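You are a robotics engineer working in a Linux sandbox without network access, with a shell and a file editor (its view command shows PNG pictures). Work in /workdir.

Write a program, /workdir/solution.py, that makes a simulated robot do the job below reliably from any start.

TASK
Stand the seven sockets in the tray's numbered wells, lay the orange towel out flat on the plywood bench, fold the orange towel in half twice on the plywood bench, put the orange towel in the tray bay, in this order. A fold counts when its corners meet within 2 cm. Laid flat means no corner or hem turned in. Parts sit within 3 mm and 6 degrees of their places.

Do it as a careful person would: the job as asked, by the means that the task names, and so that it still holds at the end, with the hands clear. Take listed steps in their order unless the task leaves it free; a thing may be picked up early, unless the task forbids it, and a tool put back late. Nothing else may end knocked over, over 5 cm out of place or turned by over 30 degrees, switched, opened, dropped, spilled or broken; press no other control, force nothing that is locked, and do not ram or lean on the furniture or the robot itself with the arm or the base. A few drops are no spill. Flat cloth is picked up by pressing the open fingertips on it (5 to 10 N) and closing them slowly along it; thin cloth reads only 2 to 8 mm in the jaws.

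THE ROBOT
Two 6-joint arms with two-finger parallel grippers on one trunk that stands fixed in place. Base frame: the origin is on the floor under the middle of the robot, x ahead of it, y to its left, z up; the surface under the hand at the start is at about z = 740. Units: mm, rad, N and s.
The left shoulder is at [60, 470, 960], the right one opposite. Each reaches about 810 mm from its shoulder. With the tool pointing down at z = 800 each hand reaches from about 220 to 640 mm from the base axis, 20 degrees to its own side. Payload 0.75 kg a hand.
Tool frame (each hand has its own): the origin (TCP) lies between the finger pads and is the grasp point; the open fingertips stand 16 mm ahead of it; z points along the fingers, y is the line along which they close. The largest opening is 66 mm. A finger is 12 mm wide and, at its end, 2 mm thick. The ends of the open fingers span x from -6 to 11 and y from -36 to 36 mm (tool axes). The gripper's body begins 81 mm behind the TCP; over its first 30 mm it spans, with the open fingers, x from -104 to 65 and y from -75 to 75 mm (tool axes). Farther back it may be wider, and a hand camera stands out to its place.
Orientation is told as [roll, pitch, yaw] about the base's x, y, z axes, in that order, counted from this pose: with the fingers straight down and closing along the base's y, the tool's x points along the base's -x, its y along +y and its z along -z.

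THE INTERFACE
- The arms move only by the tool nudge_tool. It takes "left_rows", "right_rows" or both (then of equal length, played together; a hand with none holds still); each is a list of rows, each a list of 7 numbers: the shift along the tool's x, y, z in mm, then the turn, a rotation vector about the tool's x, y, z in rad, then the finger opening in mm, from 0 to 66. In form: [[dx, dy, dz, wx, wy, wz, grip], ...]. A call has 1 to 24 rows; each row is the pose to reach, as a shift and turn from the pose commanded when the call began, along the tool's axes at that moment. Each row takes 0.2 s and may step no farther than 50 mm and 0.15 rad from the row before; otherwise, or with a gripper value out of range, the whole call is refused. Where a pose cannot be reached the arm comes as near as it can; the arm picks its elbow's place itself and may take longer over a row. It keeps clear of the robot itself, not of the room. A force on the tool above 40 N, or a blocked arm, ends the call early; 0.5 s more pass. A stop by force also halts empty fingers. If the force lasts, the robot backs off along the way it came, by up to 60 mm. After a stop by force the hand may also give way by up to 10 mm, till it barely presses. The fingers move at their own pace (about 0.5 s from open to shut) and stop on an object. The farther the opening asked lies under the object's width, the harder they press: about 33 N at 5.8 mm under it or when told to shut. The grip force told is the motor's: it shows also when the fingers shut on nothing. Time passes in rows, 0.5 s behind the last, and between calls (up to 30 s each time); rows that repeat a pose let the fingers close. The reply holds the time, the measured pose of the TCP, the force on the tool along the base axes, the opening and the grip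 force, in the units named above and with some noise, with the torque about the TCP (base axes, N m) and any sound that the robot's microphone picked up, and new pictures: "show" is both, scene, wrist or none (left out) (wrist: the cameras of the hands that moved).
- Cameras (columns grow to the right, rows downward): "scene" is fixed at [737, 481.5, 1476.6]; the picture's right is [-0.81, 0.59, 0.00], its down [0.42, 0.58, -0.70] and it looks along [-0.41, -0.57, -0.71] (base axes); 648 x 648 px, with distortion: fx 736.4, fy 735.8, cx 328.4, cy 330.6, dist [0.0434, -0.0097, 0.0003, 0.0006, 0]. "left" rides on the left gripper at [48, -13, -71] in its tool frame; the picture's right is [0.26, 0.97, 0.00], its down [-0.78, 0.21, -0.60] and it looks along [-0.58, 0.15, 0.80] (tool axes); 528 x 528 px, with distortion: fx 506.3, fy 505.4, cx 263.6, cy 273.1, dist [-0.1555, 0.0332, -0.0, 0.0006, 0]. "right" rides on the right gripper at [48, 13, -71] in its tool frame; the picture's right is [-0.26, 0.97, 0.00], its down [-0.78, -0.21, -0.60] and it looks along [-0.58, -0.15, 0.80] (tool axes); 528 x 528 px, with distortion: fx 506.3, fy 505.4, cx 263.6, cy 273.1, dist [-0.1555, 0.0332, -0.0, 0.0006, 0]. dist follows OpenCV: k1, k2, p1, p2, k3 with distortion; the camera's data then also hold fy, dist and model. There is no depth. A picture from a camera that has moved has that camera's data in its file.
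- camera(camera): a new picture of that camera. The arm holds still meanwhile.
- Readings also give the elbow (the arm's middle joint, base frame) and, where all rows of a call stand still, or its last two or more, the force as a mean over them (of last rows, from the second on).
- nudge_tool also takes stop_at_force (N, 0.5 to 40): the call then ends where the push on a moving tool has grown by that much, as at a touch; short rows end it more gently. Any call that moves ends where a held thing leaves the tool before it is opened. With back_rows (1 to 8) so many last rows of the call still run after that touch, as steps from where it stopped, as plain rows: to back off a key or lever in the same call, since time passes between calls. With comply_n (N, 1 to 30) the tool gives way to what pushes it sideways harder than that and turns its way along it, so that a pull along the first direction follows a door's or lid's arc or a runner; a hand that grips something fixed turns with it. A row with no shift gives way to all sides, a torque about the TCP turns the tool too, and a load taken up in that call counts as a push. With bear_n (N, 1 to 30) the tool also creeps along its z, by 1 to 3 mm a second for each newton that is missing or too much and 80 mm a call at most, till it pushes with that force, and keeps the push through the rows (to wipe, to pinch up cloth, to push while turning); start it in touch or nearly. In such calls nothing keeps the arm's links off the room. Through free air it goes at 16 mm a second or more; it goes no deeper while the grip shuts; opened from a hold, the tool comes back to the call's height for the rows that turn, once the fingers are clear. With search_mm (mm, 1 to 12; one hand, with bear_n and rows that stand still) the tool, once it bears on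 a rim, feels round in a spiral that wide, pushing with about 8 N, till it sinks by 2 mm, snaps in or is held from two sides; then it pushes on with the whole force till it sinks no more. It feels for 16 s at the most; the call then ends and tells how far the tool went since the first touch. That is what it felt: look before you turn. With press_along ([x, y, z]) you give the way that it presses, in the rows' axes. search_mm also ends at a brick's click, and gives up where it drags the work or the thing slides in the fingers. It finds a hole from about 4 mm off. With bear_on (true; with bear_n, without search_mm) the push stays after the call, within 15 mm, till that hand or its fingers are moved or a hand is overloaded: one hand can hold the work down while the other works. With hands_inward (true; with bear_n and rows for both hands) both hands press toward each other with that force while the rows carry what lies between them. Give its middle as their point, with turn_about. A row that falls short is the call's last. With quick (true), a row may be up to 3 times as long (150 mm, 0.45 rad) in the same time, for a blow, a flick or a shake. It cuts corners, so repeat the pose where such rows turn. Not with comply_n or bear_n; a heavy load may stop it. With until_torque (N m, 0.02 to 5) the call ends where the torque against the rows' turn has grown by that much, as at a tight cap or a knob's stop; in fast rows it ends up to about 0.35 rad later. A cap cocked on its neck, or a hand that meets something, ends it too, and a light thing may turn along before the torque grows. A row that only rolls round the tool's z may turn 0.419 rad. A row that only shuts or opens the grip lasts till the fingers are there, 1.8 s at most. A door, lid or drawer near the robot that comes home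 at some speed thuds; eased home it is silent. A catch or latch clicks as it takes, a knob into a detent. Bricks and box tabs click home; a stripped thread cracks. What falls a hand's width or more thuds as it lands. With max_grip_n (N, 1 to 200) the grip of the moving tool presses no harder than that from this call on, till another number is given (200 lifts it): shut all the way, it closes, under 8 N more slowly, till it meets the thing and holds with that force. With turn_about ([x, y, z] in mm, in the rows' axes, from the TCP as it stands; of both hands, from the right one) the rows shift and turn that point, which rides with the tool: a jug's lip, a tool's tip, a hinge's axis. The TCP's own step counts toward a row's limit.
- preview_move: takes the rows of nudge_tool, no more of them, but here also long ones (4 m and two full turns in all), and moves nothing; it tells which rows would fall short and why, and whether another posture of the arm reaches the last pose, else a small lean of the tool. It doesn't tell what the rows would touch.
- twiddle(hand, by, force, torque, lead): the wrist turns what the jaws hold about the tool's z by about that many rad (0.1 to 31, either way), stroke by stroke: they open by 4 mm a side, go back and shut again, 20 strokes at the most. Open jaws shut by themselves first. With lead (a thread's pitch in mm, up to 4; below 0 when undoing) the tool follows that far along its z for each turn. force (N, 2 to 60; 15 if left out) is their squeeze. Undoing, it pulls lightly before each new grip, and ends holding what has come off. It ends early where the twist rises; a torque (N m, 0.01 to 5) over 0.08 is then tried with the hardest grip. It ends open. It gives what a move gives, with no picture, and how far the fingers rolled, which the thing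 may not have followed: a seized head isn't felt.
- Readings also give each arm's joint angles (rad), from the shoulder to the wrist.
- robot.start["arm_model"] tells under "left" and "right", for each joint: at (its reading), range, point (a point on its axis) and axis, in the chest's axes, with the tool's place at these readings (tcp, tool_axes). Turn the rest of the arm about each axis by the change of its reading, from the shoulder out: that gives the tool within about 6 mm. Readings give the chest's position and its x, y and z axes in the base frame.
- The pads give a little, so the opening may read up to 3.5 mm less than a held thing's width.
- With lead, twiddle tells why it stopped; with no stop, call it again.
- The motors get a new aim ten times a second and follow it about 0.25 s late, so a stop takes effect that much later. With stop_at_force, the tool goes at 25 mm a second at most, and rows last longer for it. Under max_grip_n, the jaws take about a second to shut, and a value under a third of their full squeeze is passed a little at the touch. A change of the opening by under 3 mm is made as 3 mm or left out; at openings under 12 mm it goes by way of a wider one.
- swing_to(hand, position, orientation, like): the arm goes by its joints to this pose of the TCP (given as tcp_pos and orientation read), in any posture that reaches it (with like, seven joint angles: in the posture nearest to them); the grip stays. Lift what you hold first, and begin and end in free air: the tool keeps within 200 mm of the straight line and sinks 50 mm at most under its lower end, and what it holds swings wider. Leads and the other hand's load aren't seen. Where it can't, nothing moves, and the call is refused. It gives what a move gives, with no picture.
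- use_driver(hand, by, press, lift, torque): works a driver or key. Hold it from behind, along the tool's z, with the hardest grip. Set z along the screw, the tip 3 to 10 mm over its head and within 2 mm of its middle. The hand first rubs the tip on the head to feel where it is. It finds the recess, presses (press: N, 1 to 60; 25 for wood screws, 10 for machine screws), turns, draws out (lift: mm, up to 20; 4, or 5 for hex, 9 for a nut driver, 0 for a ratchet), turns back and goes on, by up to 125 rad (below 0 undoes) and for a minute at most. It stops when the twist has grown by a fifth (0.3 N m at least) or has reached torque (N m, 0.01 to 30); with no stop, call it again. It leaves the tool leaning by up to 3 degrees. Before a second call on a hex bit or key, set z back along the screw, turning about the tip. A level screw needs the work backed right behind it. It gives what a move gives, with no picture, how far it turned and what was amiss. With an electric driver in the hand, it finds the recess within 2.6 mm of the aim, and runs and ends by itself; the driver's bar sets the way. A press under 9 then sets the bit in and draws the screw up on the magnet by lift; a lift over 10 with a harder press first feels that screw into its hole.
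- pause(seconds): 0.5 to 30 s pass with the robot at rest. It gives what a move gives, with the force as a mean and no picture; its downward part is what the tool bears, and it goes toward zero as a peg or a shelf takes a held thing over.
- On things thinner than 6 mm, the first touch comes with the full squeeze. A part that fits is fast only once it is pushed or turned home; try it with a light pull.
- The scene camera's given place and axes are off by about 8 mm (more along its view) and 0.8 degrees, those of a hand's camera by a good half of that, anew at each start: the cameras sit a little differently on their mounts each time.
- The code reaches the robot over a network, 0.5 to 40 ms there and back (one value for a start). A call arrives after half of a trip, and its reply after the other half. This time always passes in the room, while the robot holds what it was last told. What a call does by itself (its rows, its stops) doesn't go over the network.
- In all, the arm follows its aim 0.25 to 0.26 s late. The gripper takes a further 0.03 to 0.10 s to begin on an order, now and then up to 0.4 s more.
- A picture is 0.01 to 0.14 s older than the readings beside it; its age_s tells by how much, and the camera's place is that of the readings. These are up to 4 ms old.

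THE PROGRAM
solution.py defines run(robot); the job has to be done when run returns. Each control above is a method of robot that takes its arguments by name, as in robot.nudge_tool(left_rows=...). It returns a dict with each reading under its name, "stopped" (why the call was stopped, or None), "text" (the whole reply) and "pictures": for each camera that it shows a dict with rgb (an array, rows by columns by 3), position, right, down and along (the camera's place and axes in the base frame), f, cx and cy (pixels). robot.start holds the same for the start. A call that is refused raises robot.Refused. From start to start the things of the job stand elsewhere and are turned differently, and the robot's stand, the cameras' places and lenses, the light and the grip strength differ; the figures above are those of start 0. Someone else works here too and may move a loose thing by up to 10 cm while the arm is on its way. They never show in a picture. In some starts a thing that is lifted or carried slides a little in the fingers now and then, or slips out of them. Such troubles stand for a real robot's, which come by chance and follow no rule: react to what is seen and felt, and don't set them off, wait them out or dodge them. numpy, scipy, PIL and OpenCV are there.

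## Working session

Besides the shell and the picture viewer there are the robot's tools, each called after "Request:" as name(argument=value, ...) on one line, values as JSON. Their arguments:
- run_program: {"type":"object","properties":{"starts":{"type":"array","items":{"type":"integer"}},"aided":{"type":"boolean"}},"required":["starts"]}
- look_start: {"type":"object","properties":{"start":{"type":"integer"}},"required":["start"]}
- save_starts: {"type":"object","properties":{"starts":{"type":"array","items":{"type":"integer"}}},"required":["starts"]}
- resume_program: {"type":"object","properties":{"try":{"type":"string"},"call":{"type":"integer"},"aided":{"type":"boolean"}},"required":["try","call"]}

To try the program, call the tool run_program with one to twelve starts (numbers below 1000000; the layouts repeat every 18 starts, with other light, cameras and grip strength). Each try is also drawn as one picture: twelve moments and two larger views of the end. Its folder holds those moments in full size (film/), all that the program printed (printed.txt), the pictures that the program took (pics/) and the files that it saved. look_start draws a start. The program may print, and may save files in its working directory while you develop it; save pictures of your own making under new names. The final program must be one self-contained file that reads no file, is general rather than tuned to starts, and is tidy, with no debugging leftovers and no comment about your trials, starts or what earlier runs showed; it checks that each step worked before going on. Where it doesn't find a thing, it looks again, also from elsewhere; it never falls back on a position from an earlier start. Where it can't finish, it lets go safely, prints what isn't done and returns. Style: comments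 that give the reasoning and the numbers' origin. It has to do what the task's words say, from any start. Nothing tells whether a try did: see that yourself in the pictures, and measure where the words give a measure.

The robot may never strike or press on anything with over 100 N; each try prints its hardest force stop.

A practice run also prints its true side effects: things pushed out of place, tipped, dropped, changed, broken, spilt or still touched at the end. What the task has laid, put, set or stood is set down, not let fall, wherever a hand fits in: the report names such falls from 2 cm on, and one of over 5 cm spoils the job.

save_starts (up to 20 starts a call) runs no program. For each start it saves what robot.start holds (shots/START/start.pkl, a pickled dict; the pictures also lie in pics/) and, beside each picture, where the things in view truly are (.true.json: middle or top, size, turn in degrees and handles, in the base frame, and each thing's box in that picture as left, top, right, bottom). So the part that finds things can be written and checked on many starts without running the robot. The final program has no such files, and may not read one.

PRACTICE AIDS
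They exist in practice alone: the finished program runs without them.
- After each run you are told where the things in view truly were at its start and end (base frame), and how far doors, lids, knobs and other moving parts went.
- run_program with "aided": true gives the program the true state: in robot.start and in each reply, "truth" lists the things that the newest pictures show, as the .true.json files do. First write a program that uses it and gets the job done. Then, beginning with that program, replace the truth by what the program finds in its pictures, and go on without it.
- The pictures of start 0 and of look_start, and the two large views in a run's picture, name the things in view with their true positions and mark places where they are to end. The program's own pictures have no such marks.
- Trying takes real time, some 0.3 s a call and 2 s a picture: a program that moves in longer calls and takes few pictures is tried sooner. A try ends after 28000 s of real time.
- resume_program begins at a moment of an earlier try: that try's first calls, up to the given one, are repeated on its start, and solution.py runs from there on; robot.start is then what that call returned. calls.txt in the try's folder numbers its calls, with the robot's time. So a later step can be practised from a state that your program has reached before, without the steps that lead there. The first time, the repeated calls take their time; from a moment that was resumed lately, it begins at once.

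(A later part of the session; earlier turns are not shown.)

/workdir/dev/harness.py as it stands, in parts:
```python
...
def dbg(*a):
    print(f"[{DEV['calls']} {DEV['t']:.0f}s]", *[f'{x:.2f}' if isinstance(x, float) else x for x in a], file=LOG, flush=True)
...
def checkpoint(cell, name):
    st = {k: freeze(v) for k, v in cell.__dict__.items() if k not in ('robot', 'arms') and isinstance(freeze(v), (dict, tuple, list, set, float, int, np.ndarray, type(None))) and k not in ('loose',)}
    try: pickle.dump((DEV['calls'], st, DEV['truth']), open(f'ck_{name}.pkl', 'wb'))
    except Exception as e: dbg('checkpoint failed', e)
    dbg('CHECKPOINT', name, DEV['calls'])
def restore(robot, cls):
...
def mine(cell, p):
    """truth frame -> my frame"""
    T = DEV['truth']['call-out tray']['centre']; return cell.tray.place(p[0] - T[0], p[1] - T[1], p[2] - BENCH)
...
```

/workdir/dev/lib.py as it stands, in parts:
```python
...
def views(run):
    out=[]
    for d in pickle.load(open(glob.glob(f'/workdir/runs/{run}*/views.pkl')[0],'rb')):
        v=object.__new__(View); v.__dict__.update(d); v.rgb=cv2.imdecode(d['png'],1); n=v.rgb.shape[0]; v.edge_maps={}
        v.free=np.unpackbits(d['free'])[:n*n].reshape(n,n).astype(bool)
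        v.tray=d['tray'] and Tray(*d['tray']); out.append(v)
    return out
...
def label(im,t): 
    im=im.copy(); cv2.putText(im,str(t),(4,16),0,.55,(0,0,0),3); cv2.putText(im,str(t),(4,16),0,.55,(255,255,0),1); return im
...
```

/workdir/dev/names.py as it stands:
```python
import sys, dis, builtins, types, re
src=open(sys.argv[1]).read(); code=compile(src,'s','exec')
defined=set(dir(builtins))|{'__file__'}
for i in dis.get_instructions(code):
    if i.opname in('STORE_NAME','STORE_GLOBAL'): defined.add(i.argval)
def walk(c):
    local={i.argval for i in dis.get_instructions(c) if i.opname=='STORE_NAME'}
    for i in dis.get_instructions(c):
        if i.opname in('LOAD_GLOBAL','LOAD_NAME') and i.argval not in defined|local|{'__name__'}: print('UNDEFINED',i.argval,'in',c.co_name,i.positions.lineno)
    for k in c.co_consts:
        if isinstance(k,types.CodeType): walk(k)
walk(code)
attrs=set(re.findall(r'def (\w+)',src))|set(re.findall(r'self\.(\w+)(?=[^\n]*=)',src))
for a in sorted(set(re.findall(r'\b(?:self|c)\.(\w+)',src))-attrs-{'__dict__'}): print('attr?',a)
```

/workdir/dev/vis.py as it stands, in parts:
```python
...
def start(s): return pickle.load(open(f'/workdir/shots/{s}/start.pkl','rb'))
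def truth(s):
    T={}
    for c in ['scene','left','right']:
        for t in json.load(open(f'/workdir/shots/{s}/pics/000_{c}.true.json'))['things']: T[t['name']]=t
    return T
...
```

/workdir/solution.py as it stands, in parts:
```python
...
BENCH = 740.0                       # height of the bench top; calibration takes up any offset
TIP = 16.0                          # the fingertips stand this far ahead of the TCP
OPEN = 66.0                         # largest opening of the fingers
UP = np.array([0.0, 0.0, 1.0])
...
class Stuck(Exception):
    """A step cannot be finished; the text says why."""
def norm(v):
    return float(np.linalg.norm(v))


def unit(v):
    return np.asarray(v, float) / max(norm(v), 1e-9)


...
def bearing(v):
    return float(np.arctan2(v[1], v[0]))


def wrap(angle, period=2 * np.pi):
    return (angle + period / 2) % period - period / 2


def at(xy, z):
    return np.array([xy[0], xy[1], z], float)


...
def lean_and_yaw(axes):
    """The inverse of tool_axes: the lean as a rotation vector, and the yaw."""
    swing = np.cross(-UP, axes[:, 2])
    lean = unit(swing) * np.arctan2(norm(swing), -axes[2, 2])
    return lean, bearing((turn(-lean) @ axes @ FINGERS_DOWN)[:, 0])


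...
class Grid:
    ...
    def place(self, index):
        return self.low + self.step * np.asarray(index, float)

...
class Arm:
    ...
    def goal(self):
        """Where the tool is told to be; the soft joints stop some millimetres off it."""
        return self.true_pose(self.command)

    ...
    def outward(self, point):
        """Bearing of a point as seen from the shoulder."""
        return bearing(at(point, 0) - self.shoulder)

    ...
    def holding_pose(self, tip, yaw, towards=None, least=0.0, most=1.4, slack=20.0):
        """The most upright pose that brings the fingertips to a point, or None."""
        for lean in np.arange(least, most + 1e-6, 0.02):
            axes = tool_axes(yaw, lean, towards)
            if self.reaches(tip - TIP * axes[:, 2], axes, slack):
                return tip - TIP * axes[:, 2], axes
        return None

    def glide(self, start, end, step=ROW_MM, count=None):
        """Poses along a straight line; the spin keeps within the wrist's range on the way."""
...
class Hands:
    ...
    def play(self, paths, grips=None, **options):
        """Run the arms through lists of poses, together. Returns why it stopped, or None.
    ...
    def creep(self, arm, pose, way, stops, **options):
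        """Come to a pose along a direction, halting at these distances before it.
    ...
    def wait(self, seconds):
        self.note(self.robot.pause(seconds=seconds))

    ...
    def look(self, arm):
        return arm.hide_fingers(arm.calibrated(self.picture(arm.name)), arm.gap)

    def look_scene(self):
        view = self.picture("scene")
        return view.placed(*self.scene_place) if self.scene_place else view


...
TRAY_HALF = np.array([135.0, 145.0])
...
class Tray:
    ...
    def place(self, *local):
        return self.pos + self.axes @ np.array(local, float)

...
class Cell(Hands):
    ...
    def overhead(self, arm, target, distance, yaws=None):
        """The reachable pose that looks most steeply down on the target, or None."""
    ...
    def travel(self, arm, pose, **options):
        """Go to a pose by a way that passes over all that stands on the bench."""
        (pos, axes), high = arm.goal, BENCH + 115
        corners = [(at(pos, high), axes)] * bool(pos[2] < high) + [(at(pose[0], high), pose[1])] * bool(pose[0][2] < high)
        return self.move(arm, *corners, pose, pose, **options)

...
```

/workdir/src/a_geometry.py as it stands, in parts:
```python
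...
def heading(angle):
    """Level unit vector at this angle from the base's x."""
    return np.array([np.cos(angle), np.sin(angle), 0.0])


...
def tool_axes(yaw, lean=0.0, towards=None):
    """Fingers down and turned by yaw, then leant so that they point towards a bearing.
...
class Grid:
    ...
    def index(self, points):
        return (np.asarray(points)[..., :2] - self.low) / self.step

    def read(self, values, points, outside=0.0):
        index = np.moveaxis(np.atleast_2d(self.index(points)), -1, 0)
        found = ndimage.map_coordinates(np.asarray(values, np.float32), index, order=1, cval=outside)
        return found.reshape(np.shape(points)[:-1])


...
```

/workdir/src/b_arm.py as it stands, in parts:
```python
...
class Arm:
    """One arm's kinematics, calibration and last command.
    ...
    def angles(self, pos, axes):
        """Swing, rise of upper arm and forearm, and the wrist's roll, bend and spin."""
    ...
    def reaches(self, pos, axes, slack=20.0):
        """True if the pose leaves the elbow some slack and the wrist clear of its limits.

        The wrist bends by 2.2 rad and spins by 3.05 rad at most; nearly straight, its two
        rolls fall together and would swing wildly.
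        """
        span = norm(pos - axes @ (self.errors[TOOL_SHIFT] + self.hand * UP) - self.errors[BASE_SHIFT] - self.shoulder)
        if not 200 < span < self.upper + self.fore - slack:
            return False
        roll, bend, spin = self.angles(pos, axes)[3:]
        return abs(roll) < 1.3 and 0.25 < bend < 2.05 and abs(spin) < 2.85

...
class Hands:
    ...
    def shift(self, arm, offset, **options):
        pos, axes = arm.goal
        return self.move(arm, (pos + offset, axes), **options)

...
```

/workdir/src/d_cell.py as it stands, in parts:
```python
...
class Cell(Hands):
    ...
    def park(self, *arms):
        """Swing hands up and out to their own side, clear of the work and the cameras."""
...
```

```bash
cd /workdir/dev; cat > v3.py <<'E'
from lib import *
vs=views('011_start7')
sel=[v for v in vs if v.call in (45,194,204,206)]+[vs[-1]]
ims=[cv2.resize(v.rgb,(528,528)) for v in sel]
while len(ims)%3: ims.append(ims[0]*0)
cv2.imwrite('/tmp/o.png',np.vstack([np.hstack(ims[i:i+3]) for i in range(0,len(ims),3)])[...,::-1])
for s in range(18):
    t=truth(s); t={x['name']:x for x in t} if isinstance(t,list) else t
    print(s,t['call-out tray']['centre'][:2], np.array(t['orange towel']['own_corners'])[:,:2].tolist() if 'orange towel' in t else None)
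E
python3 v3.py; cat vis.py | head -30
```

```text
0 [502.0, 123.0] [[568.0, -199.0], [568.0, -84.0], [385.0, -269.0], [617.0, -289.0]]
1 [502.0, 223.0] [[552.0, -121.0], [616.0, -29.0], [364.0, -40.0], [504.0, -233.0]]
2 [552.0, 173.0] [[589.0, -135.0], [633.0, -26.0], [396.0, -119.0], [583.0, -251.0]]
3 [502.0, 123.0] [[540.0, -242.0], [603.0, -150.0], [352.0, -153.0], [487.0, -349.0]]
4 [502.0, 223.0] [[574.0, -137.0], [617.0, -24.0], [381.0, -112.0], [555.0, -238.0]]
5 [502.0, 173.0] [[566.0, -189.0], [585.0, -76.0], [380.0, -226.0], [587.0, -298.0]]
6 [502.0, 223.0] [[587.0, -119.0], [613.0, -9.0], [396.0, -135.0], [596.0, -236.0]]
7 [502.0, 23.0] [[544.0, -317.0], [581.0, -206.0], [344.0, -308.0], [519.0, -434.0]]
8 [502.0, 123.0] [[562.0, -204.0], [588.0, -92.0], [367.0, -216.0], [551.0, -346.0]]
9 [502.0, 223.0] [[561.0, -103.0], [600.0, 9.0], [377.0, -105.0], [582.0, -200.0]]
10 [502.0, 123.0] [[554.0, -254.0], [607.0, -150.0], [361.0, -212.0], [531.0, -360.0]]
11 [552.0, 123.0] [[557.0, -231.0], [619.0, -133.0], [378.0, -192.0], [561.0, -327.0]]
12 [502.0, 123.0] [[551.0, -208.0], [595.0, -101.0], [357.0, -209.0], [552.0, -319.0]]
13 [502.0, 73.0] [[567.0, -297.0], [624.0, -198.0], [384.0, -265.0], [549.0, -397.0]]
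14 [552.0, 173.0] [[597.0, -184.0], [659.0, -86.0], [406.0, -155.0], [588.0, -283.0]]
15 [502.0, 73.0] [[567.0, -266.0], [576.0, -149.0], [389.0, -297.0], [608.0, -356.0]]
16 [502.0, 123.0] [[561.0, -195.0], [587.0, -86.0], [370.0, -212.0], [558.0, -349.0]]
17 [552.0, 173.0] [[562.0, -213.0], [616.0, -110.0], [382.0, -196.0], [573.0, -309.0]]
import numpy as np, cv2, pickle, json
from PIL import Image
def camR(p): return np.array([p['right'],p['down'],p['along']],float)
def K(p): return np.array([[p['f'],0,p['cx']],[0,p['fy'],p['cy']],[0,0,1.]])
def proj(p,X):
    X=np.asarray(X,float); c=(X-p['position'])@camR(p).T
    x=c[...,0]/c[...,2]; y=c[...,1]/c[...,2]; k1,k2,p1,p2,k3=p['dist']; r=x*x+y*y
    d=1+k1*r+k2*r*r+k3*r**3
    u=x*d+2*p1*x*y+p2*(r+2*x*x); v=y*d+p1*(r+2*y*y)+2*p2*x*y
    bad=(c[...,2]<=0)|(r>1.0)
    return np.stack([np.where(bad,-1e4,p['f']*u+p['cx']),np.where(bad,-1e4,p['fy']*v+p['cy'])],-1)
def ortho(p,x0,x1,y0,y1,z=740,s=1.):
    # picture up = +x, left = +y
    xs=x1-np.arange(int((x1-x0)/s))*s; ys=y1-np.arange(int((y1-y0)/s))*s
    X=np.stack([*np.meshgrid(xs,ys,indexing='ij'),np.full((len(xs),len(ys)),z)],-1)
    uv=proj(p,X).astype(np.float32)
    return cv2.remap(p['rgb'],uv[...,0],uv[...,1],cv2.INTER_LINEAR)
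def grid(im,x0,x1,y0,y1,s=1.,d=100):
    im=im.copy()
    for x in range(int(np.ceil(x0/d))*d,x1,d):
        r=int((x1-x)/s); cv2.line(im,(0,r),(im.shape[1],r),(0,255,255),1); cv2.putText(im,str(x),(2,r-2),0,.4,(255,255,255))
    for y in range(int(np.ceil(y0/d))*d,y1,d):
        c=int((y1-y)/s); cv2.line(im,(c,0),(c,im.shape[0]),(0,255,255),1); cv2.putText(im,str(y),(c+2,12),0,.4,(255,255,255))
    return im
def tile(ims,n,fn,sc=1.):
    ims=[cv2.resize(i,None,fx=sc,fy=sc,interpolation=cv2.INTER_AREA if sc<1 else cv2.INTER_CUBIC) if sc!=1 else i for i in ims]
    ims=[np.dstack([i]*3) if i.ndim==2 else i for i in ims]
    h=max(i.shape[0] for i in ims); w=max(i.shape[1] for i in ims); m=(len(ims)+n-1)//n
    W=np.zeros((h*m,w*n,3),np.uint8)
    for k,i in enumerate(ims): W[k//n*h:k//n*h+i.shape[0],k%n*w:k%n*w+i.shape[1]]=i
```

View /tmp/o.png

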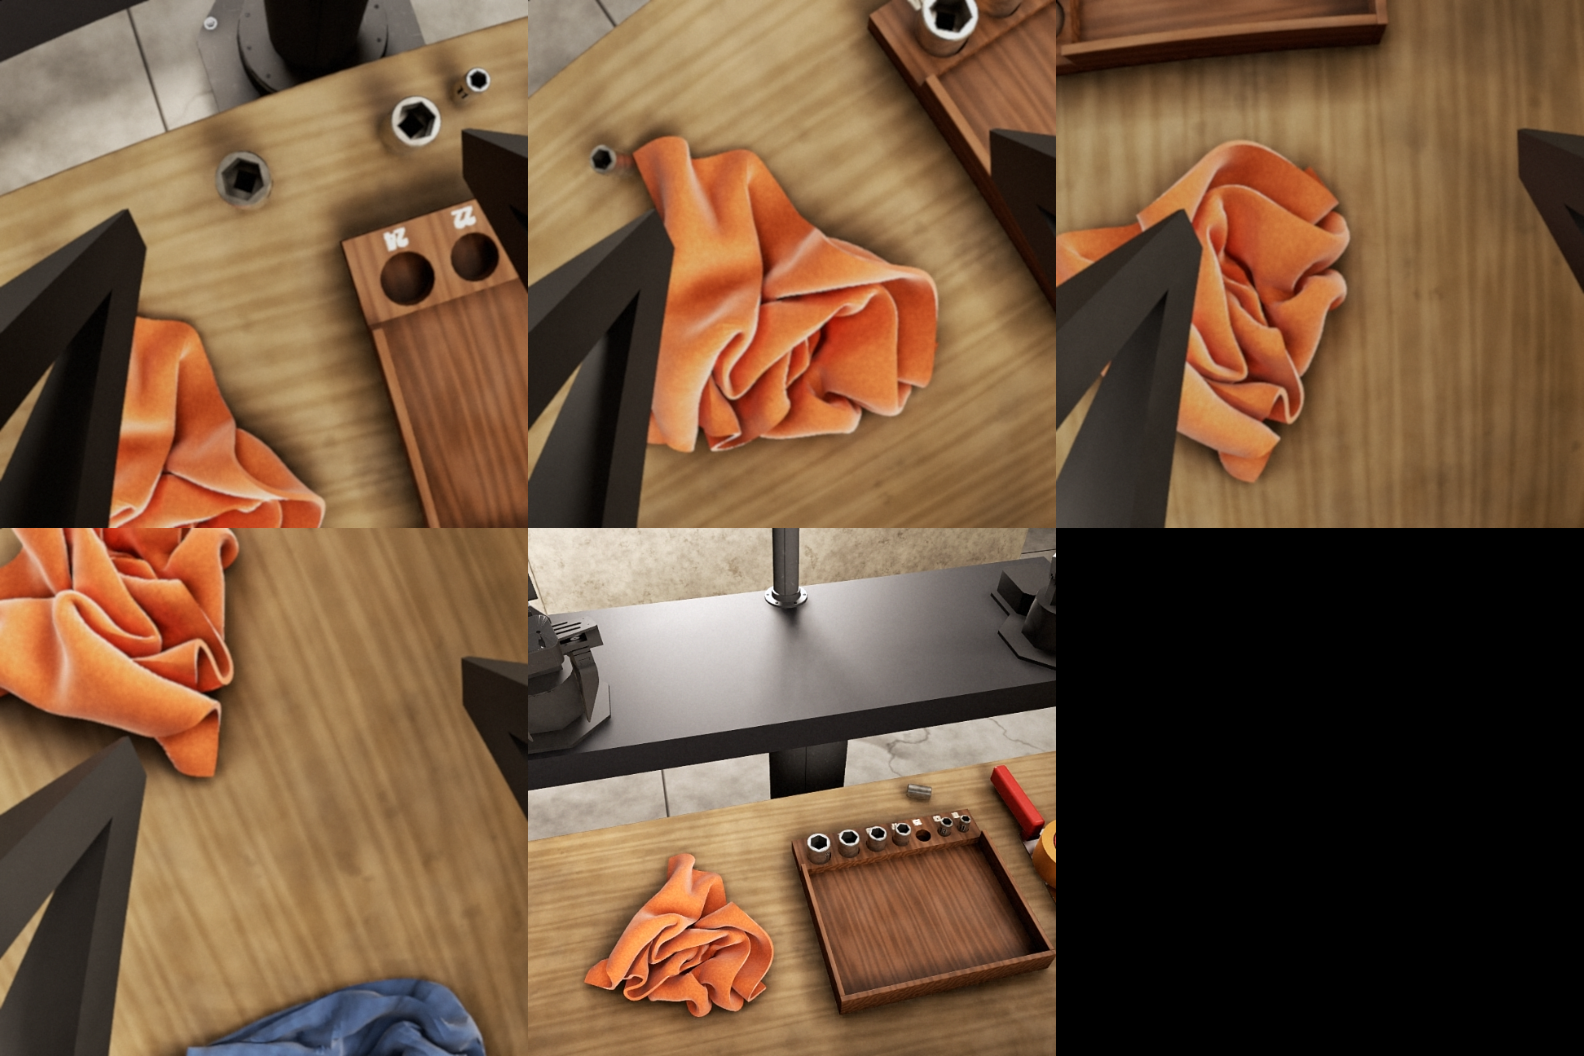

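```bash
cd /workdir; grep -n -B6 -A14 "bear_n=7" dev/e[1-5].py | cut -c1-220 | head -70; grep -h CHECKPOINT runs/011_*/log.txt; python3 - <<'E'
import pickle
for s in range(18):
    d=pickle.load(open(f'/workdir/shots/{s}/start.pkl','rb')); p=d['pictures']['scene']
    print(s,[round(x) for x in p['position']],[round(x,2) for x in p['along']],round(p['f']))
E
```

```text
dev/e1.py-11-        r = b.move('right', (420, -230, 950), ori(0.5), show='both')
dev/e1.py-12-        print(r['text']); print(r['truth'])
dev/e1.py-13-        c = np.array([385., -269, 743]) + [14, 8, 0]
dev/e1.py-14-        b.move('right', [c[0], c[1], 800], ori(0.5), g=40, show='wrist')
dev/e1.py-15-        b.move('right', [c[0], c[1], 772], ori(0.5), g=40, step=10)
dev/e1.py-16-        p, R = b.cmd['right']
dev/e1.py:17:        r = b.play({'right': [(p, R, 40)] * 8}, bear_n=7, show='wrist'); print(r['text'])
dev/e1.py:18:        r = b.play({'right': [(p, R, g) for g in np.linspace(36, 0, 10)] + [(p, R, 0)] * 3}, bear_n=7, show='both'); print(r['text']); print(time.time() - t0)
dev/e1.py-19-        r = b.move('right', p + [0, 0, 150], step=25, show='both'); print(r['text']); print(time.time() - t0)
dev/e1.py-20-        r = b.move('right', [420, -230, 1230], step=35, show='both'); print(r['text']); print(time.time() - t0)
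dev/e1.py-21-        print(b.truth('orange towel'))
dev/e1.py-22-        r = robot.pause(seconds=3); print(time.time() - t0)
dev/e1.py-23-        b.cam('scene'); print(b.truth('orange towel')); print(time.time() - t0)
dev/e1.py-24-    finally:
dev/e1.py-25-        b.save()
[36 65s] CHECKPOINT cal 36
[237 319s] CHECKPOINT sockets 237
[36 64s] CHECKPOINT cal 36
[199 255s] CHECKPOINT sockets 199
[38 65s] CHECKPOINT cal 38
[246 359s] CHECKPOINT sockets 246
0 [737, 482, 1477] [np.float64(-0.41), np.float64(-0.57), np.float64(-0.71)] 736
1 [540, -379, 1614] [np.float64(-0.22), np.float64(0.41), np.float64(-0.89)] 532
2 [844, -553, 1336] [np.float64(-0.46), np.float64(0.64), np.float64(-0.62)] 657
3 [687, -535, 1502] [np.float64(-0.3), np.float64(0.54), np.float64(-0.78)] 717
4 [837, 588, 1363] [np.float64(-0.56), np.float64(-0.58), np.float64(-0.59)] 636
5 [787, 620, 1332] [np.float64(-0.49), np.float64(-0.67), np.float64(-0.56)] 698
6 [884, -404, 1360] [np.float64(-0.55), np.float64(0.54), np.float64(-0.64)] 684
7 [935, -252, 1510] [np.float64(-0.65), np.float64(0.15), np.float64(-0.75)] 752
8 [516, 696, 1361] [np.float64(-0.2), np.float64(-0.79), np.float64(-0.58)] 681
9 [799, -290, 1525] [np.float64(-0.44), np.float64(0.39), np.float64(-0.81)] 642
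10 [673, -587, 1452] [np.float64(-0.34), np.float64(0.57), np.float64(-0.74)] 593
11 [770, 371, 1558] [np.float64(-0.43), np.float64(-0.44), np.float64(-0.79)] 630
12 [898, -310, 1491] [np.float64(-0.54), np.float64(0.38), np.float64(-0.75)] 653
13 [627, -701, 1411] [np.float64(-0.25), np.float64(0.69), np.float64(-0.68)] 740
14 [985, 69, 1518] [np.float64(-0.64), np.float64(-0.09), np.float64(-0.77)] 733
15 [848, 443, 1342] [np.float64(-0.57), np.float64(-0.58), np.float64(-0.58)] 623
16 [646, -459, 1579] [np.float64(-0.26), np.float64(0.48), np.float64(-0.84)] 650
17 [764, 627, 1377] [np.float64(-0.44), np.float64(-0.65), np.float64(-0.62)] 634
```

```bash
cd /workdir; cat > src/f_towel.py <<'E'
# ======================================================================================
# The towel
# ======================================================================================

LONG, SHORT, THICK = 450.0, 300.0, 4.0      # the towel, measured in pictures
DIAGONAL = float(np.hypot(LONG, SHORT))


class TowelWork(Cell):
    """Spreads the towel, folds it and lays it in the bay."""

    def spot(self, x, y, z=0.0):
        """A point of the free bench right of the tray: x from the bench's edge, y from the tray's side."""
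        return self.tray.place(-250 + x, -TRAY_HALF[1] - y, z)

    def pinch(self, arm, point, yaw, opening=40.0, level=THICK, force=7):
        """Press the fingertips on the cloth and close them slowly. True if cloth is in the jaws."""
        out = arm.outward(point)
        yaw = out + wrap(yaw - out, np.pi)
        pose = arm.holding_pose(at(point, BENCH + level), yaw, most=0.8)
        if pose is None:
            return False
        self.travel(arm, (pose[0] + 45 * UP, pose[1]), grip=opening)
        miss = self.creep(arm, (pose[0] + 3 * UP, pose[1]), -UP, (20, 8, 0))
        press = dict(bear_n=force, press_along=[float(v) for v in arm.goal[1].T @ -UP])
        self.play({arm: [arm.goal] * 6}, **press)
        self.play({arm: [arm.goal] * 12}, {arm: np.r_[np.linspace(opening - 4, 0, 9), 0, 0, 0]}, **press)
        dbg("pinch", arm.name, point, miss, arm.tip, arm.gap)  #DBG
        return arm.gap > 1.0

    def sweep(self, routes, speed=150.0, **options):
        """Lead the fingertips through lists of (point, yaw), the arms in step, at this many mm/s."""
        routes = {arm: [(arm.goal[0] + TIP * arm.goal[1][:, 2], lean_and_yaw(arm.goal[1])[1])] + list(route)
                  for arm, route in routes.items()}
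        paths = {arm: [] for arm in routes}
        for leg in range(len(next(iter(routes.values()))) - 1):
            count = max(int(np.ceil(norm(route[leg + 1][0] - route[leg][0]) / (0.2 * speed) + 1e-6)) for route in routes.values())
            for arm, route in routes.items():
                (a, yaw_a), (b, yaw_b) = route[leg:leg + 2]
                yaw_a, yaw_b = (arm.outward(p) + wrap(yaw - arm.outward(p)) for p, yaw in route[leg:leg + 2])
                for k in np.arange(1, count + 1) / count:
                    tip = a + k * (b - a)
                    pose = arm.holding_pose(tip, yaw_a + k * (yaw_b - yaw_a), arm.outward(tip), most=1.7, slack=10)
                    if pose is None:
                        raise Stuck(f"the {arm.name} hand does not reach {tip.round()}")
                    paths[arm].append(pose)
        return self.play({arm: path + path[-1:] for arm, path in paths.items()}, **options)

    def release(self, *arms, opening=30.0):
        self.play({arm: [arm.goal] * 4 for arm in arms}, {arm: np.linspace(8, opening, 4) for arm in arms})
        self.play({arm: arm.glide(arm.goal, (arm.goal[0] + 70 * UP, arm.goal[1]), 20) for arm in arms})
E
cat > dev/tw.py <<'E'
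def towel(c):
    t = DEV['truth']['orange towel']; return np.array([mine(c, p) for p in t['own_corners']]), t
def snap(c, note='', *arms):
    c.look_scene()
    for a in arms: c.look(a)
    P, t = towel(c); dbg('TOWEL', note, P.round().tolist(), 'open', t.get('lies_open'), 'top', t.get('top_z'), 'sides', np.linalg.norm(P - np.roll(P, -1, 0), axis=1), [a.gap for a in c.arms]); return P
def over(c, arm, target, h=420):
    pose = c.overhead(arm, target, h)
    if pose: c.travel(arm, pose, grip=OPEN); return c.look(arm)
def yaw_of(arm): return lean_and_yaw(arm.goal[1])[1]
E
cat > dev/t2.py <<'E'
def experiment(robot):
    c = restore(robot, TowelWork); L, R = c.arms
    P = snap(c, 'start'); mid = mine(c, DEV['truth']['orange towel']['centre'])
    u = unit(at(mid - P[2], 0))
    c.pinch(R, P[2] + 25 * u, bearing(u)); c.look(R)
    y = yaw_of(R)
    c.sweep({R: [(at(R.tip, 900), y), (c.spot(190, 190, 400), 0.5), (c.spot(90, 90, 560), 0.8)]}); c.wait(2)
    snap(c, 'hang', L)
    c.sweep({R: [(c.spot(90, 90, 490), 0.8), (c.spot(120, 170, 420), 0.8), (c.spot(170, 330, 290), 0.5)]})
    over(c, L, c.spot(90, 90), 330); P = snap(c, 'tip')
    u = unit(at(R.tip - P[0], 0))
    c.pinch(L, P[0] + 25 * u, bearing(u)); c.look(L)
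    yl = yaw_of(L)
    c.sweep({L: [(at(L.tip, 900), yl), (c.spot(150, 20, 320), -0.8), (c.spot(200, 0, 320), -0.8)], R: [(R.tip, 0.5), (c.spot(150, 420, 320), 0.8), (c.spot(200, 470, 320), 0.8)]}); c.wait(1)
    snap(c, 'stretch', L, R)
    c.sweep({L: [(c.spot(270, 0, 260), -0.8), (c.spot(200, 0, 150), -0.8), (c.spot(40, 0, 15), -0.8)], R: [(c.spot(270, 470, 260), 0.8), (c.spot(200, 470, 150), 0.8), (c.spot(40, 470, 15), 0.8)]})
    snap(c, 'laid', L, R)
    c.release(R); over(c, R, c.spot(170, 280), 450); snap(c, 'released')
    checkpoint(c, 'diag')
E
cat > dev/mk.sh <<'E'
#!/bin/bash
cd /workdir; cat src/[a-y]_*.py dev/harness.py dev/tw.py dev/$1.py > solution.py; python3 dev/names.py solution.py; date
E
cat > dev/v1.py <<'E'
from lib import *
vs=views(sys.argv[1])
tags=sys.argv[2].split(',') if len(sys.argv)>2 else ['']
sel=[v for v in vs if any(v.tag.startswith(t) or str(v.call)==t or ('-' in t and int(t.split('-')[0])<=v.call<=int(t.split('-')[1])) for t in tags)]
n=int(sys.argv[3]) if len(sys.argv)>3 else 4
w=int(sys.argv[4]) if len(sys.argv)>4 else 1584//n
ims=[label(cv2.resize(v.rgb,(w,w),interpolation=cv2.INTER_AREA),f'{v.call} {v.cam} {v.tag}') for v in sel]
while len(ims)%n: ims.append(ims[0]*0)
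cv2.imwrite('/tmp/o.png',np.vstack([np.hstack(ims[i:i+n]) for i in range(0,len(ims),n)])[...,::-1])
E
dev/mk.sh t2
```

```text
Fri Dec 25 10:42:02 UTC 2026
```

Request:
resume_program(try="011_start7", call=246, aided=true)

```text
start 7: the program ran to its end; ended at 417 s after 38 calls; force stops 0; side effects: hand towel is still touched; picture: runs/012_start7/film.png
truly, at the start (base frame, mm): eleven millimetre socket middle [296.0, -11.0, 758.0], turned 20.0 degrees; thirteen millimetre socket middle [345.0, -321.0, 759.0], turned 14.0 degrees; fifteen millimetre socket middle [342.0, 53.0, 760.0], turned 80.0 degrees; seventeen millimetre socket middle [289.0, 154.0, 760.0], turned -101.0 degrees; nineteen millimetre socket middle [296.0, 104.0, 761.0], turned 170.0 degrees; twenty-two millimetre socket middle [310.0, -58.0, 762.0], turned -64.0 degrees; twenty-four millimetre socket middle [311.0, -169.0, 762.0], turned 144.0 degrees; orange towel middle [505.0, -298.0, 760.0], its own corners [[544.0, -317.0, 743.0], [581.0, -206.0, 743.0], [344.0, -308.0, 743.0], [519.0, -434.0, 743.0]], 27% lying open; plywood bench top [600.0, -140.0, 740.0], turned 90.0 degrees; tray bay top [527.0, 23.0, 748.0], turned -90.0 degrees; call-out tray middle [502.0, 23.0, 760.0], turned -90.0 degrees; red tape gun middle [459.0, 269.0, 769.0], turned 2.0 degrees
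truly, at the end (base frame, mm): eleven millimetre socket middle [403.0, 145.0, 766.0], turned 40.0 degrees; thirteen millimetre socket middle [402.0, 114.0, 767.0], turned 42.0 degrees; fifteen millimetre socket middle [305.0, 112.0, 751.0], turned 155.0 degrees; seventeen millimetre socket middle [402.0, 43.0, 768.0], turned -81.0 degrees; nineteen millimetre socket middle [403.0, 2.0, 769.0], turned -179.0 degrees; twenty-two millimetre socket middle [402.0, -42.0, 770.0], turned -68.0 degrees; twenty-four millimetre socket middle [402.0, -87.0, 770.0], turned 136.0 degrees; orange towel middle [335.0, -318.0, 748.0], its own corners [[289.0, -75.0, 747.0], [434.0, -202.0, 743.0], [245.0, -573.0, 742.0], [508.0, -435.0, 744.0]], 55% lying open; plywood bench top [600.0, -140.0, 740.0], turned 90.0 degrees; tray bay top [528.0, 23.0, 748.0], turned -90.0 degrees; call-out tray middle [502.0, 23.0, 760.0], turned -90.0 degrees; red tape gun middle [459.0, 269.0, 769.0], turned 2.0 degrees
truly, parts that move: brown carton right wall turns from 90 (shut) to 0 (open) degrees: 2 at the start, 2 to 2 on the way, 2 at the end; brown carton back wall turns from 90 (shut) to 0 (open) degrees: 178 at the start, 178 to 178 on the way, 178 at the end; brown carton back top flap turns from 90 (shut) to 0 (open) degrees: 0 at the start, 0 to 0 on the way, 0 at the end; brown carton back bottom flap turns from 90 (shut) to 0 (open) degrees: 0 at the start, 0 to 0 on the way, 0 at the end; brown carton left wall turns from 90 (shut) to 0 (open) degrees: 2 at the start, 2 to 2 on the way, 2 at the end; brown carton front top flap turns from 90 (shut) to 0 (open) degrees: 0 at the start, 0 to 0 on the way, 0 at the end
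```

```bash
cd /workdir; cut -c1-260 runs/012_start7/log.txt; cd dev; python3 v1.py 012 "" 5
```

```text
[246 359s] restored /workdir/runs/011_start7/ck_sockets.pkl
[247 359s] TOWEL start [[545.0, -319.0, 743.0], [582.0, -208.0, 743.0], [345.0, -310.0, 743.0], [519.0, -436.0, 743.0]] open 0.27 top 803.00 sides [117.  258.  215.6 119.6] [66.0, 65.6]
[248 361s]    mv r tip [ 373.9 -306.1  792.2] goal-p [-4.  -1.8 -3.2] rot [-0.5  0.4  0. ] F [0.3 0.9 1.9] gap 39.40  
[249 362s]    mv r tip [ 371.  -308.1  768.4] goal-p [-5.3 -1.7 -4.7] rot [-0.5  0.4 -0. ] F [0.5 0.3 1.6] gap 39.40  
[250 363s]    mv r tip [ 368.4 -308.3  754.5] goal-p [-4.  -1.4 -4.1] rot [-0.5  0.4 -0.1] F [ 0.8 -0.8  1.6] gap 39.40  
[251 364s]    mv r tip [ 367.1 -308.7  746.1] goal-p [-1.4 -0.8 -3.3] rot [-0.2  0.1 -0.1] F [ 0.1 -0.9  1.2] gap 39.40  
[252 366s]    mv r tip [ 368.2 -308.   742.5] goal-p [-2.4 -1.5  0.4] rot [-0.4  0.5 -0.3] F [-2.5 -2.5 10.3] gap 39.40  
[253 370s]    mv r tip [ 369.  -305.5  743.2] goal-p [-0.8 -2.5 -0.7] rot [-0.2 -0.1  0.3] F [0.  0.9 7. ] gap 4.10  
[253 370s] pinch right [ 369.7 -308.   743. ] [-2.6 -0.6 -0.9] [ 369.  -305.5  743.2] 4.10
[255 376s]    mv r tip [ 346.1 -211.8 1292.1] goal-p [-3.3 -2.1  7.7] rot [ 1.3 -1.1  0.4] F [ 0.6  1.4 -0.3] gap 4.10  
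[258 378s] TOWEL hang [[394.0, -155.0, 818.0], [283.0, -261.0, 907.0], [342.0, -233.0, 1280.0], [419.0, -220.0, 1079.0]] open 0.11 top 1314.00 sides [178.  378.7 215.6 270.1] [66.0, 4.1]
[259 382s]    mv r tip [ 421.4 -454.7 1030.3] goal-p [ 1.   1.  -0.3] rot [ 0.   0.1 -0.4] F [ 0.1 -0.5  0.9] gap 4.10  
[260 387s]    mv l tip [ 310.6 -184.8  972.4] goal-p [ 0.8 -1.  -1.3] rot [-0.2  0.3 -0. ] F [-2.1  5.9 -1.2] gap 66.00  
[262 387s] TOWEL tip [[377.0, -154.0, 743.0], [422.0, -356.0, 743.0], [408.0, -476.0, 1029.0], [484.0, -505.0, 808.0]] open 0.31 top 1044.00 sides [207.  310.4 235.5 372.9] [66.0, 4.1]
[263 392s]    mv l tip [ 370.4 -179.   863.5] goal-p [ 0.5 -0.3 -1.8] rot [-0.4 -0.  -0.1] F [-3.3  5.3  1.2] gap 39.80  
[264 394s]    mv l tip [ 380.3 -181.   793.7] goal-p [ 0.5  2.6 -4.7] rot [0.2 0.2 0.3] F [-0.7  1.1  1.5] gap 39.80  
[265 395s]    mv l tip [ 381.  -178.4  768.9] goal-p [ 0.3  2.7 -6.6] rot [0.2 0.5 0.3] F [ 0.6 -0.6  0. ] gap 39.80  
[266 396s]    mv l tip [ 379.9 -176.5  750.8] goal-p [ 1.2  0.9 -2.5] rot [-0.2  0.5  0.3] F [-2.5  3.8  2.4] gap 39.80  
[267 397s]    mv l tip [ 381.7 -179.9  750. ] goal-p [ 0.3  2.4 -5.5] rot [0.  0.6 0.3] F [-2.4  3.7  3.3] gap 39.80  
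[268 399s]    mv l tip [ 382.9 -181.8  749.3] goal-p [-0.8  4.1 -4.6] rot [0.8 0.9 0.4] F [0.1 0.1 4.3] gap 39.80  
[269 401s]    mv l tip [ 386.3 -181.8  748.4] goal-p [-3.3 -0.2  1.1] rot [ 0.8  0.5 -0.3] F [ 2.  -3.   7.4] gap 25.20  ['left hand out of reach, approached as far as the arm can: row 3 (row 3: joint 2 at its end (1 is at the shoulder); short by 0.0 mm and 0.
[269 401s] pinch left [ 380.8 -178.3  743. ] [ 0.9 -1.5  3. ] [ 386.3 -181.8  748.4] 25.20
[271 405s]    mv l tip [ 452.3 -131.1 1028. ] goal-p [ 0.6  7.8 31.2] rot [-3.1 -2.2  0.1] F [ 3.2 -6.   0.1] gap 3.70  
[271 405s]    mv r tip [ 449.4 -590.6 1056.1] goal-p [ 2.4 -3.1  3.9] rot [-0.4 -0.8  0.4] F [-3.6  1.2 -1.7] gap 4.10  
[275 407s] TOWEL stretch [[405.0, -102.0, 983.0], [446.0, -240.0, 857.0], [444.0, -614.0, 1056.0], [477.0, -493.0, 839.0]] open 0.15 top 1072.00 sides [191.3 423.6 250.6 423. ] [3.7, 4.1]
[276 411s]    mv l tip [ 294.6 -123.1  753.3] goal-p [-1.4 -0.2  1.7] rot [-0.4 -0.4 -0.2] F [ 1.1 -3.3  5.5] gap 3.70  
[276 411s]    mv r tip [ 293.8 -592.   756.8] goal-p [-1.8 -1.3 -1.8] rot [-0.3  0.2  0.4] F [0.2 1.1 0.4] gap 4.10  
[279 411s] TOWEL laid [[291.0, -76.0, 747.0], [434.0, -218.0, 743.0], [288.0, -617.0, 756.0], [509.0, -439.0, 744.0]] open 0.50 top 773.00 sides [200.9 425.7 284.7 423.1] [3.7, 4.1]
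[280 412s]    mv r tip [ 292.5 -592.7  756.4] goal-p [-0.5 -0.6 -1.4] rot [-0.4 -0.   0. ] F [-0.5  0.3  0.9] gap 30.30  
[281 414s]    mv r tip [ 285.9 -590.1  819.4] goal-p [ 5.8 -3.1  5.6] rot [-0.9 -1.1  0. ] F [ 0.1  1.  -2. ] gap 30.30  
[282 417s]    mv r tip [ 409.4 -403.  1087.2] goal-p [1.5 3.2 3.7] rot [ 0.1 -0.4  0.2] F [-2.2 -2.2 -2. ] gap 66.00  
[284 417s] TOWEL released [[290.0, -76.0, 747.0], [435.0, -204.0, 743.0], [245.0, -574.0, 742.0], [508.0, -437.0, 744.0]] open 0.55 top 776.00 sides [192.8 416.4 297.  421.4] [3.7, 66.0]
[284 417s] CHECKPOINT diag 284
[284 417s] real time 118.79
```

View /tmp/o.png

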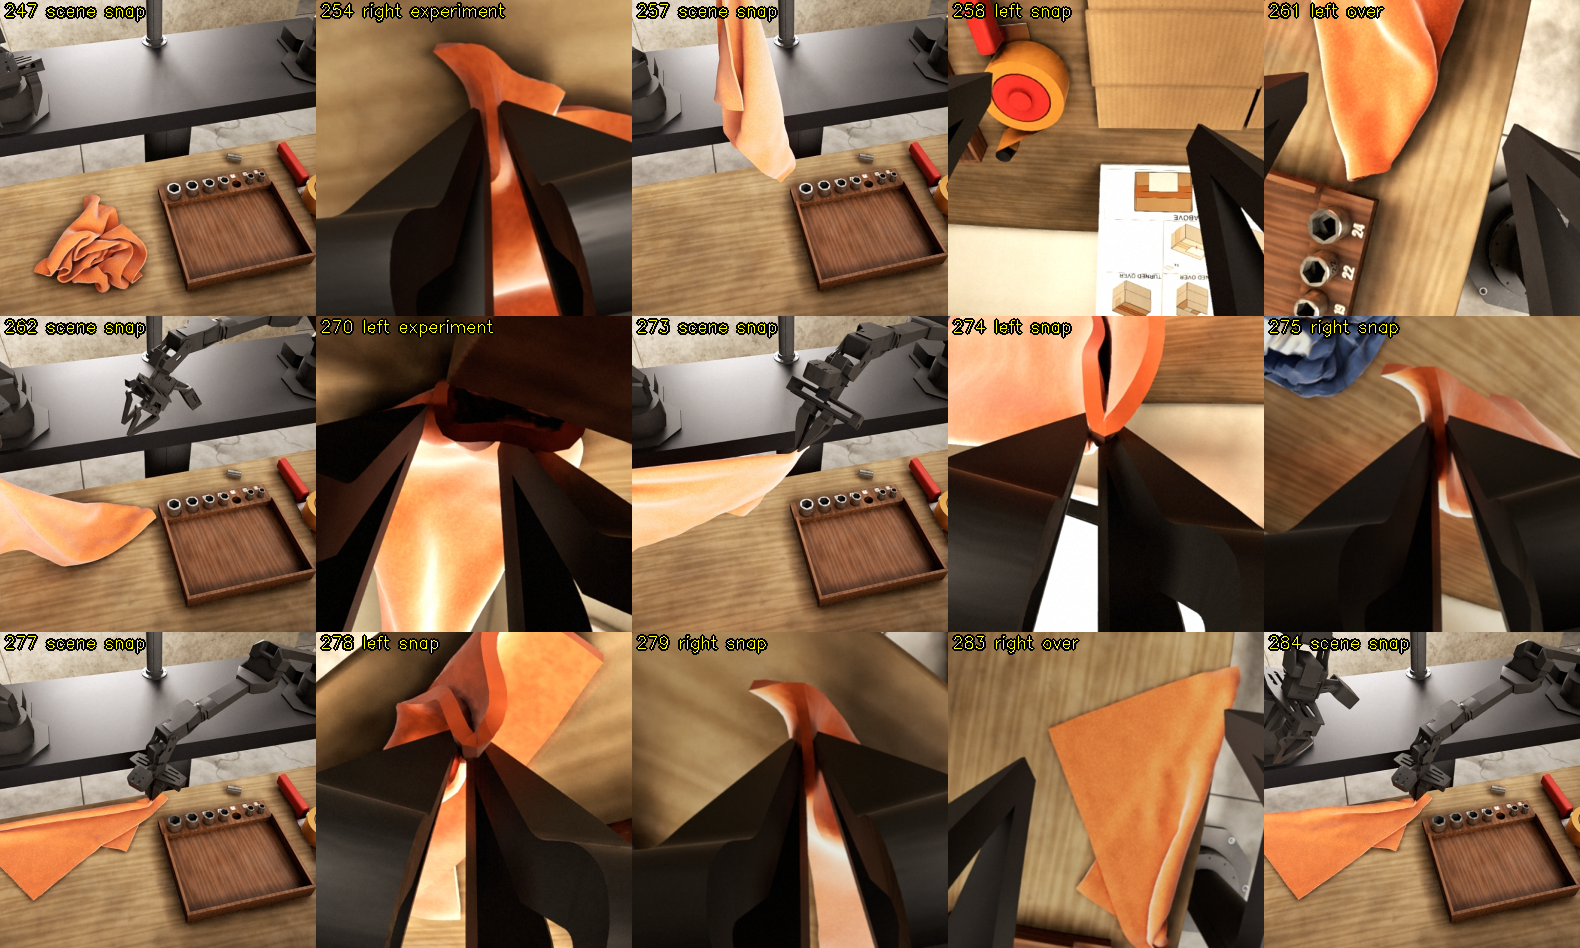

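```bash
cd /workdir; head -3 runs/012_start7/calls.txt; tail -2 runs/012_start7/calls.txt; grep -o "left hand out of reach.*" runs/012_start7/log.txt | cut -c1-400; cd dev; cat > q.py <<'E'
from lib import *
s=start(7); m=s['arm_model']['left']
for k in range(7): print(k, m['at'][k], m['range'][k], m['point'][k], m['axis'][k])
a=Arm('left',s); print(a.upper,a.fore,a.hand,a.angles(*a.read), s['left_joint angles'])
for lean in (0,.2,.4,.5,.6,.7,.8):
    row=[]
    for z in (743,760,800):
        best=None
        for r in range(300,800,5):
            tip=at(a.shoulder+r*heading(-1.2),z); ax=tool_axes(-1.2,lean); p=tip-TIP*ax[:,2]
            if a.reaches(p,ax): best=(r,round(float(a.angles(p,ax)[1]),3))
        row.append(best)
    print(lean,row)
E
python3 q.py
```

```text
1 2.1 s nudge_tool
2 2.1 s camera
3 4.9 s nudge_tool
283 417.4 s camera
284 417.5 s camera
left hand out of reach, approached as far as the arm can: row 3 (row 3: joint 2 at its end (1 is at the shoulder); short by 0.0 mm and 0.0 rad)']
0 1.08926 [-3.05433, 3.05433] [60.0, 470.0, -48.0] [0.0, 0.0, -1.0]
1 0.50545 [-1.81514, 1.22173] [60.0, 470.0, 0.0] [0.8863, 0.4631, 0.0]
2 0.0 [0.0, 0.0] [60.0, 470.0, 0.0] [0.0, 0.0, 0.0]
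3 0.87022 [0.03491, 3.10669] [151.4, 295.1, 233.7] [0.8863, 0.4631, 0.0]
4 0.00035 [-3.05433, 3.05433] [242.2, 121.2, 272.4] [-0.4543, 0.8695, -0.1939]
5 1.78442 [-1.8326, 2.19911] [287.7, 34.2, 291.8] [0.8864, 0.463, -0.0004]
6 1.0842 [-3.05433, 3.05433] [286.7, 35.9, 187.1] [0.0089, -0.0162, 0.9998]
305.87523600317826 300.0368477370738 199.73449877274584 [-1.09  0.87  0.2  -0.    1.79 -1.08] [1.089, 0.506, 0.0, 0.871, 0.0, 1.784, 1.084]
0 [(585, 0.259), (585, 0.287), (580, 0.371)]
0.2 [(625, 0.269), (625, 0.297), (625, 0.353)]
0.4 [(665, 0.252), (665, 0.283), (665, 0.344)]
0.5 [(685, 0.23), (685, 0.263), (685, 0.328)]
0.6 [(705, 0.198), (705, 0.232), (705, 0.301)]
0.7 [(720, 0.182), (720, 0.219), (720, 0.293)]
0.8 [(735, 0.153), (735, 0.192), (740, 0.242)]
```

```bash
cd /workdir; python3 - <<'E'
p='src/b_arm.py'; s=open(p).read()
s=s.replace('''        The wrist bends by 2.2 rad and spins by 3.05 rad at most; nearly straight, its two
        rolls fall together and would swing wildly.
''','''        The upper arm stays 0.154 rad over the level at least. The wrist bends by 2.2 rad and
        spins by 3.05 rad at most; nearly straight, its two rolls would swing wildly.
''')
s=s.replace('''        roll, bend, spin = self.angles(pos, axes)[3:]
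        return abs(roll) < 1.3 and 0.25 < bend < 2.05 and abs(spin) < 2.85''','''        _, upper, _, roll, bend, spin = self.angles(pos, axes)
        return upper > 0.16 + 0.0015 * slack and abs(roll) < 1.3 and 0.25 < bend < 2.05 and abs(spin) < 2.85''')
open(p,'w').write(s)
p='src/f_towel.py'; s=open(p).read()
a=s.index('    def pinch'); b=s.index('    def sweep')
s=s[:a]+'''    def pinch(self, arm, point, yaw, opening=40.0, level=THICK, force=7):
        """Press the fingertips on the cloth and close them slowly. True if cloth is in the jaws."""
        out = arm.outward(point)
        yaw = out + wrap(yaw - out, np.pi)
        pose = arm.holding_pose(at(point, BENCH + level), yaw, most=0.8)
        if pose is None:
            return False
        self.travel(arm, (pose[0] + 45 * UP, pose[1]), grip=opening)
        miss = self.creep(arm, (pose[0] + 6 * UP, pose[1]), -UP, (20, 8, 0))
        free = arm.force[2]
        for step in (10, 4, 4, 4, 4):       # the arm yields about 1 mm to a newton
            self.shift(arm, -step * UP, step=5)
            if arm.force[2] - free > force - 1.5:
                break
        self.play({arm: [arm.goal] * 12}, {arm: np.r_[np.linspace(opening - 4, 0, 9), 0, 0, 0]})
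        dbg("pinch", arm.name, point, miss, arm.tip, arm.gap, arm.force[2] - free)  #DBG
        return arm.gap > 1.0

'''+s[b:]
open(p,'w').write(s)
E
cat > dev/t3.py <<'E'
def experiment(robot):
    c = restore(robot, TowelWork); L, R = c.arms
    P = snap(c, 'start'); mid = mine(c, DEV['truth']['orange towel']['centre'])
    u = unit(at(mid - P[2], 0))
    c.pinch(R, P[2] + 25 * u, bearing(u))
    y = yaw_of(R)
    c.sweep({R: [(at(R.tip, 900), y), (c.spot(250, 330, 400), 0.5), (c.spot(290, 390, 540), 0.5)]}); c.wait(1)
    c.sweep({R: [(c.spot(290, 390, 480), 0.5), (c.spot(240, 310, 380), 0.2), (c.spot(120, 120, 150), -0.5), (c.spot(60, 15, 8), -1.0)]})
    c.release(R); over(c, R, c.spot(170, 220), 470); P = snap(c, 'strip')
    u = unit(at(P[0] - P[2], 0))
    c.pinch(R, P[0] - 25 * u, bearing(u)); c.pinch(L, P[2] + 25 * u, bearing(u)); c.look(L); c.look(R)
    yl, yr = yaw_of(L), yaw_of(R); dbg('yaws', yl, yr)
    yr2 = yr + wrap(np.pi / 2 - yr, np.pi) ; yl2 = -np.pi / 2
    c.sweep({L: [(at(L.tip, 850), yl), (c.spot(150, 20, 320), yl2), (c.spot(200, 0, 320), yl2)], R: [(at(R.tip, 850), yr), (c.spot(150, 420, 320), yr2), (c.spot(200, 470, 320), yr2)]}); c.wait(1)
    snap(c, 'stretch')
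    c.sweep({L: [(c.spot(270, 0, 260), yl2), (c.spot(220, 0, 150), yl2), (c.spot(70, 0, 12), yl2)], R: [(c.spot(270, 470, 260), yr2), (c.spot(220, 470, 150), yr2), (c.spot(70, 470, 12), yr2)]})
    c.release(R); over(c, R, c.spot(190, 280), 450); P = snap(c, 'diag')
    checkpoint(c, 'diag')
    D = P[1]; u = unit(unit(P[0] - D) + unit(P[2] - D))
    c.pinch(R, D + 25 * u, bearing(u)); yr = yaw_of(R); dbg('yaw', yr)
    yl2 = -np.pi / 4; yr2 = np.pi / 4
    c.sweep({L: [(at(L.tip, 850), yl), (c.spot(150, 30, 360), yl2), (c.spot(240, 30, 360), yl2)], R: [(at(R.tip, 850), yr), (c.spot(200, 380, 360), yr2), (c.spot(240, 420, 360), yr2)]}); c.wait(1)
    snap(c, 'long', L, R)
    c.sweep({L: [(c.spot(290, 30, 290), yl2), (c.spot(230, 30, 170), yl2), (c.spot(35, 30, 10), yl2)], R: [(c.spot(290, 420, 290), yr2), (c.spot(230, 420, 170), yr2), (c.spot(35, 420, 10), yr2)]})
    snap(c, 'laid', L, R)
    c.release(L, R); c.park(L); over(c, R, c.spot(170, 130), 450); over(c, R, c.spot(170, 330), 450); snap(c, 'flat')
    checkpoint(c, 'flat')
E
dev/mk.sh t3
```

```text
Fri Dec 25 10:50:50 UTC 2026
```

Request:
resume_program(try="011_start7", call=246, aided=true)

```text
start 7: the program ran to its end; ended at 476 s after 65 calls; force stops 0; side effects: none; picture: runs/013_start7/film.png
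truly, at the start (base frame, mm): eleven millimetre socket middle [296.0, -11.0, 758.0], turned 20.0 degrees; thirteen millimetre socket middle [345.0, -321.0, 759.0], turned 14.0 degrees; fifteen millimetre socket middle [342.0, 53.0, 760.0], turned 80.0 degrees; seventeen millimetre socket middle [289.0, 154.0, 760.0], turned -101.0 degrees; nineteen millimetre socket middle [296.0, 104.0, 761.0], turned 170.0 degrees; twenty-two millimetre socket middle [310.0, -58.0, 762.0], turned -64.0 degrees; twenty-four millimetre socket middle [311.0, -169.0, 762.0], turned 144.0 degrees; orange towel middle [505.0, -298.0, 760.0], its own corners [[544.0, -317.0, 743.0], [581.0, -206.0, 743.0], [344.0, -308.0, 743.0], [519.0, -434.0, 743.0]], 27% lying open; plywood bench top [600.0, -140.0, 740.0], turned 90.0 degrees; tray bay top [527.0, 23.0, 748.0], turned -90.0 degrees; call-out tray middle [502.0, 23.0, 760.0], turned -90.0 degrees; red tape gun middle [459.0, 269.0, 769.0], turned 2.0 degrees
truly, at the end (base frame, mm): eleven millimetre socket middle [403.0, 145.0, 766.0], turned 40.0 degrees; thirteen millimetre socket middle [402.0, 114.0, 767.0], turned 42.0 degrees; fifteen millimetre socket middle [305.0, 112.0, 751.0], turned 155.0 degrees; seventeen millimetre socket middle [402.0, 43.0, 768.0], turned -81.0 degrees; nineteen millimetre socket middle [403.0, 2.0, 769.0], turned -179.0 degrees; twenty-two millimetre socket middle [402.0, -42.0, 770.0], turned -68.0 degrees; twenty-four millimetre socket middle [402.0, -89.0, 770.0], turned 135.0 degrees; orange towel middle [462.0, -189.0, 757.0], its own corners [[367.0, -270.0, 752.0], [529.0, -146.0, 743.0], [260.0, -155.0, 765.0], [438.0, -112.0, 782.0]], 34% lying open; plywood bench top [600.0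, -140.0, 740.0], turned 90.0 degrees; tray bay top [528.0, 23.0, 748.0], turned -90.0 degrees; red tape gun middle [459.0, 269.0, 769.0], turned 2.0 degrees
```

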